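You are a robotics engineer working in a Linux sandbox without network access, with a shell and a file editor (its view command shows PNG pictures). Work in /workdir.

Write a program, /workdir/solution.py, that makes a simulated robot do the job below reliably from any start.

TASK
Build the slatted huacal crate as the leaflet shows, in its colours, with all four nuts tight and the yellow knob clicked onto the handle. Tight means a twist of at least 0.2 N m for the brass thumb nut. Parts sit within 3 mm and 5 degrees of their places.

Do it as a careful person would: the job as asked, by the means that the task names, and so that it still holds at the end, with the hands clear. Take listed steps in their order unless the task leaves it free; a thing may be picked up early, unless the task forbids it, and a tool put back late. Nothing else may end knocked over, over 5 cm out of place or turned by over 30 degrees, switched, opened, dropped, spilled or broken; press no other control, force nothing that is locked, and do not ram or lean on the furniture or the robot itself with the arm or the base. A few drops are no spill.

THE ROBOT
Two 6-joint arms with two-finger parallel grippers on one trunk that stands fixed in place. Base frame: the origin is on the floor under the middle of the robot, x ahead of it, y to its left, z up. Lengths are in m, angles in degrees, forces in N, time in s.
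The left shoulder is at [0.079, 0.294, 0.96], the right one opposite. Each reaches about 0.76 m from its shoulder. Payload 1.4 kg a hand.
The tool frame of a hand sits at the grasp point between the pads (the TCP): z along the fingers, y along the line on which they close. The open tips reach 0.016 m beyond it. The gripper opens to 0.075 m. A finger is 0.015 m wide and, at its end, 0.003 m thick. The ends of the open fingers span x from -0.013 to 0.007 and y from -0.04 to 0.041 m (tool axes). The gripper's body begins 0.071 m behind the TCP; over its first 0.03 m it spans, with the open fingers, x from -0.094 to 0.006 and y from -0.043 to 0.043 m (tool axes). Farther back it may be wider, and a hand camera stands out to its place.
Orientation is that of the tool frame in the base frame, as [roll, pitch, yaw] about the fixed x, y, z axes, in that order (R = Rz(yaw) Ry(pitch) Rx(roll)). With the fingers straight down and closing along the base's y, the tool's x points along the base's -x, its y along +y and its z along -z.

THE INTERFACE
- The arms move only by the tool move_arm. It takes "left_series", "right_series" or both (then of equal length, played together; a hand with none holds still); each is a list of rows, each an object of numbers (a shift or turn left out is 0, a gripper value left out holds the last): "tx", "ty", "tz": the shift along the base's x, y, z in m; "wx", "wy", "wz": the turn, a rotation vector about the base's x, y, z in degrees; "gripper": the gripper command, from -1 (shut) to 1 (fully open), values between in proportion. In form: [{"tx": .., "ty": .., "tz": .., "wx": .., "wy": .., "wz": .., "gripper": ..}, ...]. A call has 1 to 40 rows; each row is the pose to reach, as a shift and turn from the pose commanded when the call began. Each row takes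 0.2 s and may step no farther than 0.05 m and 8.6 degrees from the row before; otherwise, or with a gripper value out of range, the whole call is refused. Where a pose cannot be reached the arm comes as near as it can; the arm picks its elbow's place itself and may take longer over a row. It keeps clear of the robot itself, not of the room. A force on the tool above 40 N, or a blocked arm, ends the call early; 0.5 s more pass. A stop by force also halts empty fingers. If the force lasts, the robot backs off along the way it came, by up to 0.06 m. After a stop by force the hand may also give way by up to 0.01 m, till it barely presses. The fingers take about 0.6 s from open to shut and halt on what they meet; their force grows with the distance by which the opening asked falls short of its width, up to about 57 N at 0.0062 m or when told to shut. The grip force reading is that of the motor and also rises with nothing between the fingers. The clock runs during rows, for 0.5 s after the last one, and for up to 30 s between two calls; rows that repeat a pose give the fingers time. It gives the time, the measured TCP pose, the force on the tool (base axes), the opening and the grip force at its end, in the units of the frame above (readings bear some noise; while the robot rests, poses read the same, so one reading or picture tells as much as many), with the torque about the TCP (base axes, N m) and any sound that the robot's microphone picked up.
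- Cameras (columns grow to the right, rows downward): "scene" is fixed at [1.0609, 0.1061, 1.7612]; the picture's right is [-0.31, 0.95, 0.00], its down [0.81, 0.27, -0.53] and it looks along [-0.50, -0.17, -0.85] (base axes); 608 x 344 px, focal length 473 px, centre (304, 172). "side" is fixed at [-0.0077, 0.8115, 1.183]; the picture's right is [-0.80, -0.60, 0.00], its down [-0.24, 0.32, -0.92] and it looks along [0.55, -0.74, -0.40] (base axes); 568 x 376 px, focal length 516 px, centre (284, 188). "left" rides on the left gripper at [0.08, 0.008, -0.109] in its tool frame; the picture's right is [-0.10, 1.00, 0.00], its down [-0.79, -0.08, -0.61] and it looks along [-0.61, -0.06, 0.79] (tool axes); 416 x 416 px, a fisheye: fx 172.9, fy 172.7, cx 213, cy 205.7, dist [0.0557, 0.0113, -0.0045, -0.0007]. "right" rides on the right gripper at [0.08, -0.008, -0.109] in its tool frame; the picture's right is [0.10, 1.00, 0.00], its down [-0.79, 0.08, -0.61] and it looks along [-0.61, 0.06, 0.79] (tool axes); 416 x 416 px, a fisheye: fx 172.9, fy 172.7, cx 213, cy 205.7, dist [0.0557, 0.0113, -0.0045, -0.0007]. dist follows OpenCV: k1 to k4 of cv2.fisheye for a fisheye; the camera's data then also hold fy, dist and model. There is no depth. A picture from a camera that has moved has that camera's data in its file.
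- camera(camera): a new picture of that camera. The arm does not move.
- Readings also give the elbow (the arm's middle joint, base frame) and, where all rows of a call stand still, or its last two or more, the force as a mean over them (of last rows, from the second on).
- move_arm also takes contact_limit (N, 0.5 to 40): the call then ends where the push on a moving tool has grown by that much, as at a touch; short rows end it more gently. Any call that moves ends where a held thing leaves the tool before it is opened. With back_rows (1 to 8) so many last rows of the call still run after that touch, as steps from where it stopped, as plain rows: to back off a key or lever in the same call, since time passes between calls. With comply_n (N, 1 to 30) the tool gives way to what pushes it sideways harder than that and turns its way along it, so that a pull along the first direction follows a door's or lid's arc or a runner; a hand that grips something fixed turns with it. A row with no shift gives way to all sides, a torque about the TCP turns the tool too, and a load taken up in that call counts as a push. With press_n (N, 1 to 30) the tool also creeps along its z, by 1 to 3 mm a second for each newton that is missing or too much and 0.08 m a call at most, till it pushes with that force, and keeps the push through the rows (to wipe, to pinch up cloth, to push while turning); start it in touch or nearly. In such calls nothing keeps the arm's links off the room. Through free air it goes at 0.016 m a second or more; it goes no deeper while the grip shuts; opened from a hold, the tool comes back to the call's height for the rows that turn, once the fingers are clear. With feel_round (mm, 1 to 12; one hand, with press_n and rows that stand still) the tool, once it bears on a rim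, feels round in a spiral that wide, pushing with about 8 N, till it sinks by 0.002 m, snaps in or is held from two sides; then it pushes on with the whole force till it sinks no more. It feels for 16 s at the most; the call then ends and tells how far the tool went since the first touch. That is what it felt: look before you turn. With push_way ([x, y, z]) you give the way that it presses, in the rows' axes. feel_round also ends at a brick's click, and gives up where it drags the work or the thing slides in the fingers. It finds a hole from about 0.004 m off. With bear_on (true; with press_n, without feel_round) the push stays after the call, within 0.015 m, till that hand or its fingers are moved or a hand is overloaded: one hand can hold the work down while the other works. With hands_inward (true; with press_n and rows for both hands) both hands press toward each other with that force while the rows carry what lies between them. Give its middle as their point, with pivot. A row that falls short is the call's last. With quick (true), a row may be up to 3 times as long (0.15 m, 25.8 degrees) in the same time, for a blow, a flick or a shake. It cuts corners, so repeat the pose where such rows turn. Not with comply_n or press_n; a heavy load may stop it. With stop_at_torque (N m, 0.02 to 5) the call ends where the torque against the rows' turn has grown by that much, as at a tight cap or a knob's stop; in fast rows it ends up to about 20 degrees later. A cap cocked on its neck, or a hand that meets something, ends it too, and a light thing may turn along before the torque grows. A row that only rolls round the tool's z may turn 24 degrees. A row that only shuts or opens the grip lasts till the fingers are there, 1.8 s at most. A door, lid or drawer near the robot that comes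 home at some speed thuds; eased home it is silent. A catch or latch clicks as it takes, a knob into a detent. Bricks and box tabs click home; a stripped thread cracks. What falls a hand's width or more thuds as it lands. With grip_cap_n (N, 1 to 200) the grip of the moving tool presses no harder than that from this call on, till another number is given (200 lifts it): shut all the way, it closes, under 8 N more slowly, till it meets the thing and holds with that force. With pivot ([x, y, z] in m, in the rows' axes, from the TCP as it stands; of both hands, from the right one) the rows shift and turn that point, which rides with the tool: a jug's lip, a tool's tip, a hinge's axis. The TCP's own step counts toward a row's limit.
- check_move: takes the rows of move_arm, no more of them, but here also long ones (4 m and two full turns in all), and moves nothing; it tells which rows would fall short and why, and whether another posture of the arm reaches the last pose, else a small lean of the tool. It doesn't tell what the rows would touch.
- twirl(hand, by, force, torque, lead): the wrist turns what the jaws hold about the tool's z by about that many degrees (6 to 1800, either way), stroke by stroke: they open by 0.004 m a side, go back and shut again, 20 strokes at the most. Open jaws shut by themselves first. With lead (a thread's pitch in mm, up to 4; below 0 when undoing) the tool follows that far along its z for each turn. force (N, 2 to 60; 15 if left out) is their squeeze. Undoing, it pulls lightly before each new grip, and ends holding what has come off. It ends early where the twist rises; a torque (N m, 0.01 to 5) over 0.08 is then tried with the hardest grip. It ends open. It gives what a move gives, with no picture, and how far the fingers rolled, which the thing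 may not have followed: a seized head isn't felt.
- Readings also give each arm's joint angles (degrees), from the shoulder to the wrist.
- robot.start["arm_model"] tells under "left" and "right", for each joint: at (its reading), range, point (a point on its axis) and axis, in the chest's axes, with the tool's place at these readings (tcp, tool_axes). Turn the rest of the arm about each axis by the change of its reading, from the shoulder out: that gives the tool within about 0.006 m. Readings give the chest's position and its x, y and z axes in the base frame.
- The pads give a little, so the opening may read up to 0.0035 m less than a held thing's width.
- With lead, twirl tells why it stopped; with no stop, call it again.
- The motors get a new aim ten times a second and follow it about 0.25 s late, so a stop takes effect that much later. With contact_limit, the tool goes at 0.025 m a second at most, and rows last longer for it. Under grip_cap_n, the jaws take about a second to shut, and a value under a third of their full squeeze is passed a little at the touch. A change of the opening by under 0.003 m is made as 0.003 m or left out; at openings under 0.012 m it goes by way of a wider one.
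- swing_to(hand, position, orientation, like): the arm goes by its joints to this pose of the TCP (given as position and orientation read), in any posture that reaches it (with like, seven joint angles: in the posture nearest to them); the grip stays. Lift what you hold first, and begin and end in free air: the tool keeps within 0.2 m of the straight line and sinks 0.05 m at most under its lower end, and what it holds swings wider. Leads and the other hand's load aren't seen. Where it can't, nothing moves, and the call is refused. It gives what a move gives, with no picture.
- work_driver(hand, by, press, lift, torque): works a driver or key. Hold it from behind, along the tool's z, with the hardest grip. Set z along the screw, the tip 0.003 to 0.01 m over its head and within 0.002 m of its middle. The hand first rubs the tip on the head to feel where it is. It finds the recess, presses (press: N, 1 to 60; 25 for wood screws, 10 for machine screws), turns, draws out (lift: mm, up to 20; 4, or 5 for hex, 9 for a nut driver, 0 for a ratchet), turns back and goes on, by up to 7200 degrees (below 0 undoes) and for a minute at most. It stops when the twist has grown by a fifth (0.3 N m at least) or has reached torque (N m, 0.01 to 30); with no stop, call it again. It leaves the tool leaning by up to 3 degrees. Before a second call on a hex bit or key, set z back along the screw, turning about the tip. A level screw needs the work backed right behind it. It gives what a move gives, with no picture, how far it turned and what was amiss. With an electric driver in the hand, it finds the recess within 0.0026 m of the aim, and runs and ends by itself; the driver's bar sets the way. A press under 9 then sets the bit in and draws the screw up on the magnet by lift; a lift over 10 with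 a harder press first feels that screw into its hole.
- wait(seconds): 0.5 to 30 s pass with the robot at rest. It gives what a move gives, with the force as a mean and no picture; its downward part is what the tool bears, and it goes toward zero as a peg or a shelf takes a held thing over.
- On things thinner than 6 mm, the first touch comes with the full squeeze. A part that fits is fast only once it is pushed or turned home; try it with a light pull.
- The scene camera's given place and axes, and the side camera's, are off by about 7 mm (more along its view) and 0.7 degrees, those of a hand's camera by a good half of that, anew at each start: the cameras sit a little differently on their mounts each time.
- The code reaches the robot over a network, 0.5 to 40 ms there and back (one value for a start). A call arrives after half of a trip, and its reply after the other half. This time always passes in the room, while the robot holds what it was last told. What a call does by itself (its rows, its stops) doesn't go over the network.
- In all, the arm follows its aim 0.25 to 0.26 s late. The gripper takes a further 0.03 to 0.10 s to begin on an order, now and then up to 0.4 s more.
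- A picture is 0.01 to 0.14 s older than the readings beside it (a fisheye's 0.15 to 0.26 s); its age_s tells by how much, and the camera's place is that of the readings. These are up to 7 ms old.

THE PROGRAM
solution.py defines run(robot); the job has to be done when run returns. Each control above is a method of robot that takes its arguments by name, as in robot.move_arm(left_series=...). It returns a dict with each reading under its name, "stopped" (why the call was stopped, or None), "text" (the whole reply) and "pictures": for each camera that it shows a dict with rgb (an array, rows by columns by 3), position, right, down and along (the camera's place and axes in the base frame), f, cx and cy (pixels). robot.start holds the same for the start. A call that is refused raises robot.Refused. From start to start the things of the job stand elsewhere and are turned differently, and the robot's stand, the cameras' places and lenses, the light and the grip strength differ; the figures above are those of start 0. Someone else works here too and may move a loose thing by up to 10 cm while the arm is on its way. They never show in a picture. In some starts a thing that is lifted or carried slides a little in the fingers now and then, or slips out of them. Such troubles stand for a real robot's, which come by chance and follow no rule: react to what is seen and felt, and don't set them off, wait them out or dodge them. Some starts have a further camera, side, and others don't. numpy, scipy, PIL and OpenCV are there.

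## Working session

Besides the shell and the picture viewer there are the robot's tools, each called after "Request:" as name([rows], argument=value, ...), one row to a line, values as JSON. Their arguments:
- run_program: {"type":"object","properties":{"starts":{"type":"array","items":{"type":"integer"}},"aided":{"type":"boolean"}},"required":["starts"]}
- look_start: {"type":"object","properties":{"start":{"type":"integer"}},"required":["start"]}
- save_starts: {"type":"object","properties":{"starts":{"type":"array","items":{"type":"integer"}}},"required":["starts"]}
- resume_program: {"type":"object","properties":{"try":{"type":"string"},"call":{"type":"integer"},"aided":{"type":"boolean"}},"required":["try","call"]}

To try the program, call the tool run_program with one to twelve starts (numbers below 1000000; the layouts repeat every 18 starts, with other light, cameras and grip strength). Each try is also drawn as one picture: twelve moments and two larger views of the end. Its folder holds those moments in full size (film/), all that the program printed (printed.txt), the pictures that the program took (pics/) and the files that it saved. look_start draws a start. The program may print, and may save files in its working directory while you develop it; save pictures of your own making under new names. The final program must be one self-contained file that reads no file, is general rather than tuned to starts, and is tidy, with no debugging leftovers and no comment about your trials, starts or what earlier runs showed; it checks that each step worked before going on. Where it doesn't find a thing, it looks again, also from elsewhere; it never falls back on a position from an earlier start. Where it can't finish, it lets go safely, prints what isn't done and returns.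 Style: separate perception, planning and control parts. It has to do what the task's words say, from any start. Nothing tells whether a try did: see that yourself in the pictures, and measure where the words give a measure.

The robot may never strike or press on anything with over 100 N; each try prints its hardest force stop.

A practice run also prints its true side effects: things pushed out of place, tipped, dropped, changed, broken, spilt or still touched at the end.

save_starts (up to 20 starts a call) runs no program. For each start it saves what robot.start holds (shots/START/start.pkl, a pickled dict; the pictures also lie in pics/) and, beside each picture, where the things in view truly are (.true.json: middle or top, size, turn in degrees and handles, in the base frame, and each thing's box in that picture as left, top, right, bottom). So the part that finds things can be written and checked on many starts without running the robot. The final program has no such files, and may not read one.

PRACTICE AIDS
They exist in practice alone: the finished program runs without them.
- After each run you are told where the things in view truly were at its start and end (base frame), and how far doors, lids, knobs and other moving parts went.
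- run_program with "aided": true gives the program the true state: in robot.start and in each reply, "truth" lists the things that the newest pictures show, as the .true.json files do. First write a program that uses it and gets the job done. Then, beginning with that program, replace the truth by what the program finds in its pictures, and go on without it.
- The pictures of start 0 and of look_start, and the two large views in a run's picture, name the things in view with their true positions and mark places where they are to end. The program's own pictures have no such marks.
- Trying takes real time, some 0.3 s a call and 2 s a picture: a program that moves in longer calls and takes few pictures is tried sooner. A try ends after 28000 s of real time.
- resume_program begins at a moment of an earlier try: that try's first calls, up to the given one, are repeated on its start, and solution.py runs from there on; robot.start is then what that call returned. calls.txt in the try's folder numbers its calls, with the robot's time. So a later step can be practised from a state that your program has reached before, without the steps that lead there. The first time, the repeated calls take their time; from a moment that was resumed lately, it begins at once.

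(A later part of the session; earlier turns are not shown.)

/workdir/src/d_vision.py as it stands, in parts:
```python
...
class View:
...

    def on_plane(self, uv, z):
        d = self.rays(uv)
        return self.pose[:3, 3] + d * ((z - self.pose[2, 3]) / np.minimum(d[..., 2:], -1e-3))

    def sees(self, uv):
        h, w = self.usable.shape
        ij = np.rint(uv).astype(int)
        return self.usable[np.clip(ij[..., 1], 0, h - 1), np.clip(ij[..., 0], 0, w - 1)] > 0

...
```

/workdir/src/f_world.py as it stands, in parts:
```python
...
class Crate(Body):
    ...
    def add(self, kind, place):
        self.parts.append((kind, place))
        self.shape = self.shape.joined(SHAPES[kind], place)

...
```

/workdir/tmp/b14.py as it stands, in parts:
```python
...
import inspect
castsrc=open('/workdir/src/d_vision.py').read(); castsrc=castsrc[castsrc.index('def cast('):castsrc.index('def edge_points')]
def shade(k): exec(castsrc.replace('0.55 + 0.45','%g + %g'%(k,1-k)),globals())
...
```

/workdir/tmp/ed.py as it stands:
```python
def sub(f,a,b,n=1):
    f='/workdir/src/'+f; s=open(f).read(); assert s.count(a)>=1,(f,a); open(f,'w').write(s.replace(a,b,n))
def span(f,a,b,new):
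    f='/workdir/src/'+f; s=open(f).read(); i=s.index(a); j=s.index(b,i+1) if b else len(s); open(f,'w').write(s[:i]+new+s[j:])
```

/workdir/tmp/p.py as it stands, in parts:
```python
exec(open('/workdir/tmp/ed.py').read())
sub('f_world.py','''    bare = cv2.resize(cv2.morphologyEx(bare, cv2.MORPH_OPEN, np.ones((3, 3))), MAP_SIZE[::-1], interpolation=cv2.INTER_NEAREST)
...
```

```bash
cd /workdir; cp -r src src_before_wrap; python3 - <<'E'
exec(open('/workdir/tmp/ed.py').read())
span('d_vision.py','    def on_plane(','    def sees(','')
E
cat > tmp/wrap.py <<'E'
import tokenize,io,ast,glob
W=120
def once(src,skip):
    lines=src.split('\n'); stack=[]; cands={}
    toks=list(tokenize.generate_tokens(io.StringIO(src).readline)); prev=None; fdepth=0
    for t in toks:
        if t.type==tokenize.FSTRING_START: fdepth+=1
        r,c=t.start
        if stack and prev is not None and prev.end[0]==r and (fdepth==0 or t.type==tokenize.FSTRING_START and fdepth==1):
            pri=None
            if t.string=='for': pri=0
            elif t.string=='if' and stack[-1][2]: pri=0.3
            elif prev.string==',': pri=0.5+(2 if stack[-1][2] else 0)
            elif t.string in('or','and','else','if'): pri=0.6
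            elif t.string in('+','-') and c>prev.end[1] and prev.string not in '=,(': pri=0.8
            if pri is not None: cands.setdefault(r,[]).append((len(stack)+pri,c,stack[-1][1]+1))
        if t.string=='for' and stack: stack[-1][2]=True
        if t.type==tokenize.FSTRING_END: fdepth-=1
        if t.type==tokenize.OP and t.string in '([{': stack.append([r,c,False])
        if t.type==tokenize.OP and t.string in ')]}': stack.pop()
        prev=t
    for i,l in enumerate(lines):
        if len(l)>W and not l.endswith('# dev') and l not in skip:
            ok=[(p+max(0,ind-55)*0.03+(0.7 if len(l)-c<14 else 0),-c,ind) for p,c,ind in cands.get(i+1,[]) if c<=W+1 and ind+len(l)-c<=W and c-ind>8 and ind<85]
            if ok:
                _,c,ind=min(ok); c=-c; lines[i:i+1]=[l[:c].rstrip(),' '*ind+l[c:]]; return '\n'.join(lines)
            skip.add(l)
    return None
for f in sorted(glob.glob('/workdir/src/*.py')):
    s=s0=open(f).read(); skip=set()
    while True:
        n=once(s,skip)
        if n is None: break
        s=n
    assert ast.dump(ast.parse(s))==ast.dump(ast.parse(s0)); open(f,'w').write(s)
    for l in skip: print(f[13:],len(l),l)
E
python3 tmp/wrap.py; diff -r src_before_wrap src | grep '^>' | cut -c3-
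```

```text
b_kinematics.py 123         """Joint angles for poses (..., 4, 4), elbow up. Where the arm is too short: NaN, or those of the stretched arm."""
c_parts.py 121     """How far a part's leading points are from where they'd be at a pose: two ways across its way, and back along it."""
d_vision.py 126         depth, face, colour, owner = depth.reshape(-1, 5), face.reshape(-1, 5), colour.reshape(-1, 5, 3), owner.reshape(-1, 5)
d_vision.py 123     """A part, where it is believed to be and by how many quarter turns it has tipped. Its freedoms are in its own axes."""
d_vision.py 123     """Move the cameras (within their covariance) and the bodies (within their doubts) till the edges meet the pictures."""
e_detect.py 125     """Long edges still fit a body that has slid along them, so the fit is tried to each side as long as that gets better."""
e_detect.py 123     """The parts of these kinds that lie on the table in this view, apart from the known ones; fallen kinds on any side."""
f_world.py 126                 body.unsure = body.kind in self.fallen and body.kind in ROUND and norm(body.position - expected[:3, 3]) > 0.23
f_world.py 121         """The load may sit a little along the fingers from where it was gripped, or have slid or tipped between them."""
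g_plan.py 135             cost = reach_costs(hand.model, T) + 10 * lift + abs(turn) / 200 + abs(lean - 15) / 100 + hand.model.distance(body.position)
g_plan.py 122     """Series of pulls at the posts that bring the floor to its station, best first: (post, shift, states passed) each."""
g_plan.py 121     """A hand, its grasp on the handle and a pose to the left or right at which the crate is out of the reserved area."""
g_plan.py 121     """A hand, its tool pose with the shut fingertips in a hole of a far slat, and a pull that brings the slat nearer."""
g_plan.py 128     """Poses over a spot in which a fallen part, held like this, is turned so far that it drops on its next side, with costs."""
g_plan.py 124     """States (x, y, yaw) that a thing passes when a point of it is pulled straight and it turns freely about that point."""
g_plan.py 126     """Zero for poses well within the arm's range, more near those at which it has just failed, infinite outside its range."""
h_control.py 121         """Bring the load to a pose always from the same side: the first joint has play that its reading doesn't show."""
i_skills.py 122         """Tighten a nut that bears, while the other hand holds the crate; True once it has twice withstood the torque."""
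i_skills.py 129         """Try the knob here and there till it goes onto the rod's tip; the pictures tell, for the crate may give way instead."""
i_skills.py 124         """The tool's pose that holds its load this far short of a place on the crate. A rod is swung aside, not shifted."""
j_job.py 128         """Move a part to a better spot, the rod together with its rest, or set a fallen one up; False if there is no way to."""
        s._edges = self._edges + [[*apply(T, e[:3]), *(e[3:12].reshape(3, 3) @ R.T).ravel(), e[12]]
                                  for e in other.edges]
    lows += [c @ R[2] - half * abs(axis @ R[2]) - r * norm(np.cross(axis, R[2]))
             for c, axis, r, half, *_ in shape.cylinders]
FALLEN = {(kind, quarters): fallen_shape(kind, quarters) for kind in LAYERS + ROUND
          for quarters in range(1, 2 + (kind in ROUND))}
    return np.array([centre * (1, 1, 0) for centre, axis, _ in SHAPES[kind].holes if axis[2]]
                    or [np.zeros(3)]), np.eye(3)
        self.doubt = np.array([distance, distance, 0.0, 0.0, 0.0,
                               0.0 if self.kind in ROUND and self.tipped != 1 else angle])
                points.append(along + radius * (c * unit(out)
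                                                + side * math.sqrt(1 - c * c) * np.cross(axis, unit(out))))
        outside = grid(np.linspace(-x, x, 8),
                       (y + 0.012, -y - 0.012)) + grid((x + 0.012, -x - 0.012), np.linspace(-y, y, 6))
        outside = grid(np.linspace(0.03 - end, end - 0.04, 6),
                       (0.016, -0.016)) + grid((end, end - 0.01), (0.011, -0.011))
    inside = grid(np.linspace(0.01 - half, half - 0.01, 10),
                  (0.004, -0.004)) + grid((half + 0.007, -half - 0.007), (0.005, -0.005))
            return np.r_[(p[first] - p[second])[:, :2].ravel() / 0.003,
                         (np.array(cameras) - before)[:, 2].ravel() / 0.01]
    bare, wide = (cv2.resize(cv2.morphologyEx(bare, cv2.MORPH_OPEN, np.ones((size, size))), MAP_SIZE[::-1],
                             interpolation=cv2.INTER_NEAREST)
        tight = np.r_[np.where(across, 0.0005, np.where(upright, 0.0003, 0.002)), 0, 0,
                      0 if body.kind in ROUND else 0.008]
            slides = [-depth * UP for depth in (0, 0.005, 0.01)] + [d * np.cross(across, UP)
                                                                    for d in (0.008, -0.008, 0.016, -0.016)]
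            slips = [attempt(loose, slide)
                     for slide in slides] + [attempt(loose, tip=way * tip) for tip in tips for way in (1, -1)]
    own, behind = ((hues(view.sample(uv)) == hues(cast(view.pose[:3, 3], view.rays(uv), group)[2])).sum()
                   for group in ([body], others))
    finger = np.array([(7, 23, -60), (7, 11, -26), (7, 6.3, -14), (7, 2.8, 6), (7, 1, 14), (4.5, 0.5, 16),
                       (-5, 0.5, 16),
    below = [spread(c - half * axis, c + half * axis, 0.006) - r * UP * (1 - abs(axis[2]))
             for c, axis, r, half, *_ in shape.cylinders]
    return next((T for least in (JOINT_MARGIN / 2, model.margin(start) - 0.03)
                 for T, margin in zip(poses, margins) if margin > least), None)
    return first_in_range(model, [shifted(T, outward * shift + lift)
                                  for shift in sorted(np.arange(-0.16, 0.1, 0.02), key=abs)], T)
    return [(Grasps.at(0, low, heading, lean), width, abs(lean) / 100) for heading in range(0, 360, 15)
            for lean in leans]
    grasps['blue'] = [(Grasps.at(0, LUG_TOP - 0.026, heading, lean), LUG_W if heading % 180 else LUG_T,
                       abs(lean - 15) / 100)
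    grasps['rod'] = [(Grasps.at((HEAD_L - ROD_L) / 2 - 0.006, ROD_Z - 0.008, 0, lean), 2 * HEAD_R, abs(lean - 39) / 30)
                     for lean in LEANS]
        costs[chosen] += 0.5 * ~room.fits_hand(way[0], width
                                               + PLAY_WIDE) + 0.3 * ~room.fits_hand(way[1], width + PLAY_WIDE, 1)
    return reach_costs(model, np.array([seat @ pose(gap * back) @ inv(hold)
                                        for gap in np.linspace(0, length, 5)])).max()
    return not any(np.isfinite(grasp_costs(hand.model, room, body.pose @ grasps.poses, grasps.widths)).any()
                   for hand in hands)
    worth = np.minimum(onward.min(0),
                       np.where(progress, 5, np.inf)) + 3 * away + norm(spots[:, :2, 3] - body.position[:2], axis=1)
    return [(hand, T, width) for hand in hands
            for T, width in zip(grasps.poses, grasps.widths) if any(releases(body, T, width))]
    lying = np.array([body.pose @ pose(rotation=rot_z(a))
                      for a in np.radians(np.arange(0, 360, 15 if body.tipped == 2 else 360))])
        worth = 3 * norm(spots[:, :2, 3] - hand.model.chain.base[:2] - (0.34, 0),
                         axis=1) + norm(spots[:, :3, 3] - body.position, axis=1)
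            options += [(total[s], hand, lying[costs.argmin()], g, spots[s] @ release)
                        for s in np.argsort(total)[:200] if np.isfinite(total[s])]
                    options.append((5 * shift + reach_costs(hand.model, np.r_[poses, backed(poses, HOVER)]).max(),
                                    hand, grasp, goal))
    corners = [(half_length, half_width, 0), (-half_length, half_width, 0), (-half_length, -half_width, 0),
               (half_length, -half_width, 0)]
    post, angle, length = (a.ravel() for a in np.meshgrid(range(4), np.arange(24) * math.pi / 12,
                                                          (0.012, 0.025, 0.04, 0.06, 0.09, 0.12, 0.16)))
            options += [(cost[k] + left[k], cost[k], ends[k], strokes + [(post[k], shifts[k], paths[k])])
                        for k in np.argsort(cost + left)[:40]]
        distinct = {tuple(np.round(o[2] / (0.015, 0.015, 0.12))): o
                    for o in options[::-1] if station_miss(o[2], station) >= 0.7}
            if np.isfinite(cost) and room.fits_hand(np.array([shifted(T, -0.004 * UP), backed(T, 0.02),
                                                              backed(T, HOVER)]), 0.0).all():
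    angle, length = (a.ravel() for a in np.meshgrid(hand.model.bearing(T[:3, 3]) + np.radians(np.arange(110, 251, 10)),
                                                    np.arange(0.04, 0.17, 0.02)))
            costs[k] += min(3 + 10 * hand.model.distance(way[-1, :3, 3]),
                            (grasps.costs + grasp_costs(hand.model, room, poses, grasps.widths)).min())
SECOND_SURVEY = (((0.44, 0.40, 0.88), 40, 15), ((0.46, 0.22, 0.95), -10, 15), ((0.30, 0.30, 0.90), 0, 0),
                 ((0.42, 0.56, 0.90), 60, 25))
          ((0.0, (0,)), (0.0013, (0, 180, 120, 300, 240, 60)), (0.0026, (0, 180, 45, 225, 135, 315)))
          for angle in angles]
        wide = Room(self.scene, load).fits_hand(np.array([backed(body.pose @ T, d) for d in (0, 0.015, 0.03)]),
                                                width + PLAY_WIDE).all()
        hand.must_follow([*line(hand.tool, pressed, 0.004, 1), *line(pressed, shifted(pressed, shift), 0.01, 1)],
                         touching=True)
        hand.follow([*line(hand.tool, self.tool_for(hand, place, drop - 0.002), 0.008, 1)], touching=True,
                    contact_limit=15)
            hand.carry([(body, inv(hand.tool) @ shifted(body.pose,
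                                                        -np.clip(height, -0.005, 0.007) * sight / sight[2]))])
        hand.follow([T for A, B in zip(way, way[1:]) for T in line(A, B, 1, pace)], touching=True,
                    stop_at_torque=torque)
            clear = [d for d in np.arange(0, 0.27, 0.01)
                     if crate.clear(shifted(body.pose, d * back + 0.003 * UP), points, 0)]
        for specs, hand in itertools.product((SURVEY, SECOND_SURVEY),
                                             sorted(self.hands, key=lambda hand: hand not in self.away)):
    return [displaced(T, size * np.r_[math.sin(a) * rot_z(0.18 * a)[:, 0], 0, 0, 4.4 * math.sin(0.69 * a)])
            for a in phases] + [T]
    calibration.by_edges([[b for b in bodies if norm(b.position - shot.view.pose[:3, 3]) < 0.5] for shot in shots],
                         (6, 4, 3, 2, 1.5))
            return [(hand, grasps.poses[g], grasps.widths[g])
                    for _, hand, g, _ in self.rod_options(pose_of(self.station))]
        costs = costs[best] + grasp_costs(hand.model, Room(self.scene, load), poses[best],
                                          np.full(len(best), hand.opening + 0.002))
                    or not pull and b.kind != 'rest' and norm(b.position[:2] - self.station[:2]) < 0.22
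                    and boxed_in(self.hands, later, b)]
        picks = [(cost + costs[hand, body][g], hand, body, g, place) for cost, hand, g, place in options
                 for body in upright]
        wanted = [(h, grasps.poses[g], grasps.widths[g]) for hand in self.hands
                  for _, h, g, _ in [o for o in best if o[1] is hand][:6]]
        options = [(lowest_release(hand.model, room, crate.pose @ place, grasps.poses[g], grasps.widths[g])[1],
                    hand, g, place)
        options = [(sliding_cost(hand.model, crate.pose @ rod_seat @ KNOB_SEAT, 'knob', round_hold(T), SPIGOT + 0.03),
                    hand, g, rod_seat)
        return self.rest_home is None or any(norm(difference(rest.pose,
                                                             self.rest_home) * np.repeat([1, 0.1], 3)) < 0.025
                   for g, cost in enumerate(grasp_costs(hand.model, room, home @ grasps.poses, grasps.widths))
                   if np.isfinite(cost)]
                yield f'layer {layer + 1} of the slats', functools.partial(self.add_slat, kind,
                                                                           places + [T @ HALF_TURN for T in places])
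            yield 'tightening the nuts', functools.partial(self.tighten_nuts,
                                                           sorted(set(range(len(POSTS))) - self.tight))
```

```bash
cd /workdir && ls && cat bld.sh final.sh && wc -l src/*.py && cat exp/e13.py && cat exp/run2.py
```

```text
__pycache__
bench
bld.sh
exp
final
final.sh
mk.sh
pics
runs
shots
solution.py
src
src_023
src_027
src_028
src_before_wrap
start0
tmp
tools_view.py
#!/bin/bash
cd /workdir; ./mk.sh src/[a-j]_*.py exp/base.py exp/run2.py exp/${1:-e13}.py
#!/bin/bash
cd /workdir; mkdir -p final; cat src/[a-j]_*.py | grep -v '# dev$' | python3 -c "
import sys,re
s=sys.stdin.read()
s=re.sub(r'\n+(# -{20,}\n# [^-\n][^\n]*\n# -{20,}\n)\n+',lambda m:'\n\n\n'+m.group(1)+'\n',s)
s=re.sub(r'\n{4,}','\n\n\n',s)
sys.stdout.write(s)" > final/solution.py; python3 -m py_compile final/solution.py; wc final/solution.py
   103 src/a_geometry.py
    98 src/b_kinematics.py
   195 src/c_parts.py
   367 src/d_vision.py
   259 src/e_detect.py
   360 src/f_world.py
   532 src/g_plan.py
   165 src/h_control.py
   535 src/i_skills.py
   340 src/j_job.py
  2954 total
MOST_SETBACKS=6; MAXCALLS=2400; RESUME=None

import traceback, glob
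exec_src=None
def dump_state(job, robot):
    sc = job.scene; B = sc.bodies
    d = dict(hands=[dict(errors=h.model.errors, drift=h.model.drift, lag=h.lag, mount=h.mount, aim=h.aim, reading={k: v for k, v in h.reading.items() if k != 'pictures'},
                         grasp=h.grasp, shut=h.shut, load=[(B.index(b), T) for b, T in h.load]) for h in job.hands],
             bodies=[(b.kind, b.pose) for b in B], parts=sc.crate.parts, table=np.packbits(sc.table), clutter=np.packbits(sc.clutter),
             away=[h.side for h in job.worker.away],
             extra={k: v for k, v in vars(job).items() if k not in ('hands', 'scene', 'worker')})
    pickle.dump(d, open('state_%d.pkl' % robot.n, 'wb'))
def load_state(robot, path):
    d = pickle.load(open(path, 'rb')); hands = []
    un = lambda a: np.unpackbits(a).reshape(MAP_SIZE) > 0
    sc = Scene([Body(k, T) for k, T in d['bodies']], un(d['table']), un(d['clutter']))
    for k, T in d['parts']: sc.crate.add(k, T)
    for side, s in zip(('left', 'right'), d['hands']):
        h = Hand.__new__(Hand); h.robot, h.side, h.model = robot, side, ArmModel(side)
        h.model.set_errors(s['errors']); h.model.drift = s['drift']; h.lag, h.mount, h.aim, h.reading = s['lag'], s['mount'], s['aim'], s['reading']
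        h.load = [(sc.bodies[i], T) for i, T in s['load']]; h.grasp = s.get('grasp'); h.shut = s.get('shut', bool(h.load)); hands.append(h)
    job = Job(hands, sc); job.worker.away = [h for h in hands if h.side in d['away']]
    vars(job).update(d['extra'])
    return job
_run, _step = run, Job.step
def step(job):
    robot = job.hands[0].robot
    dump_state(job, robot); log('== step call', robot.n, 'cpu', round(time.process_time()), 't', max(h.reading['time_s'] for h in job.hands))
    Job.last = job
    if robot.n > MAXCALLS: return False
    return _step(job)
Job.step = step
def run(robot):
    robot = Rec(robot)
    try:
        if robot.start['time_s'] > 1:
            robot.n = RESUME[1]; job = load_state(robot, '/workdir/runs/%s/state_%d.pkl' % RESUME)
            job.work(robot.Refused); job.finish(robot.Refused); print('left:', [name for name, _ in job.tasks()][:1])
        else:
            _run(robot)
    except Exception:
        log(traceback.format_exc()); print(traceback.format_exc()[-400:])
    job = Job.last; dump_state(job, robot); log('== end call', robot.n); print('calls', robot.n)
    robot.camera(camera='scene')
```

```bash
cd /workdir && ./final.sh; python3 tmp/unused.py | tail -30; time python3 tmp/mock.py 3 2>&1 | tail -5; ./bld.sh; wc solution.py
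```

```text
  2910  17137 142891 final/solution.py
unused arg __init__ others
undefined set()
long []
3 cpu 14 robot 1097 r:rest(-70,18) >0.40,-0.42 r:blue(0,18) >0.38,-0.26 r:short(0,18) >0.28,-0.28 DRAGr-short6 PULLl12 PULLr4 ##############N53 RUNl N53 RUNr N52 RUNl l:nut(0,25) NUTl30 RUNr HOLDr TIGHl TIGHl HOLDl TIGHr TIGHr r:rod(-114,32) RODr HOLDl l:knob(0,22) KNOBl CRATEr-0.06 r:rest(70,39) >0.33,0.18
  3017  17920 150815 solution.py
real	0m14.524s
user	0m14.202s
sys	0m0.280s
```

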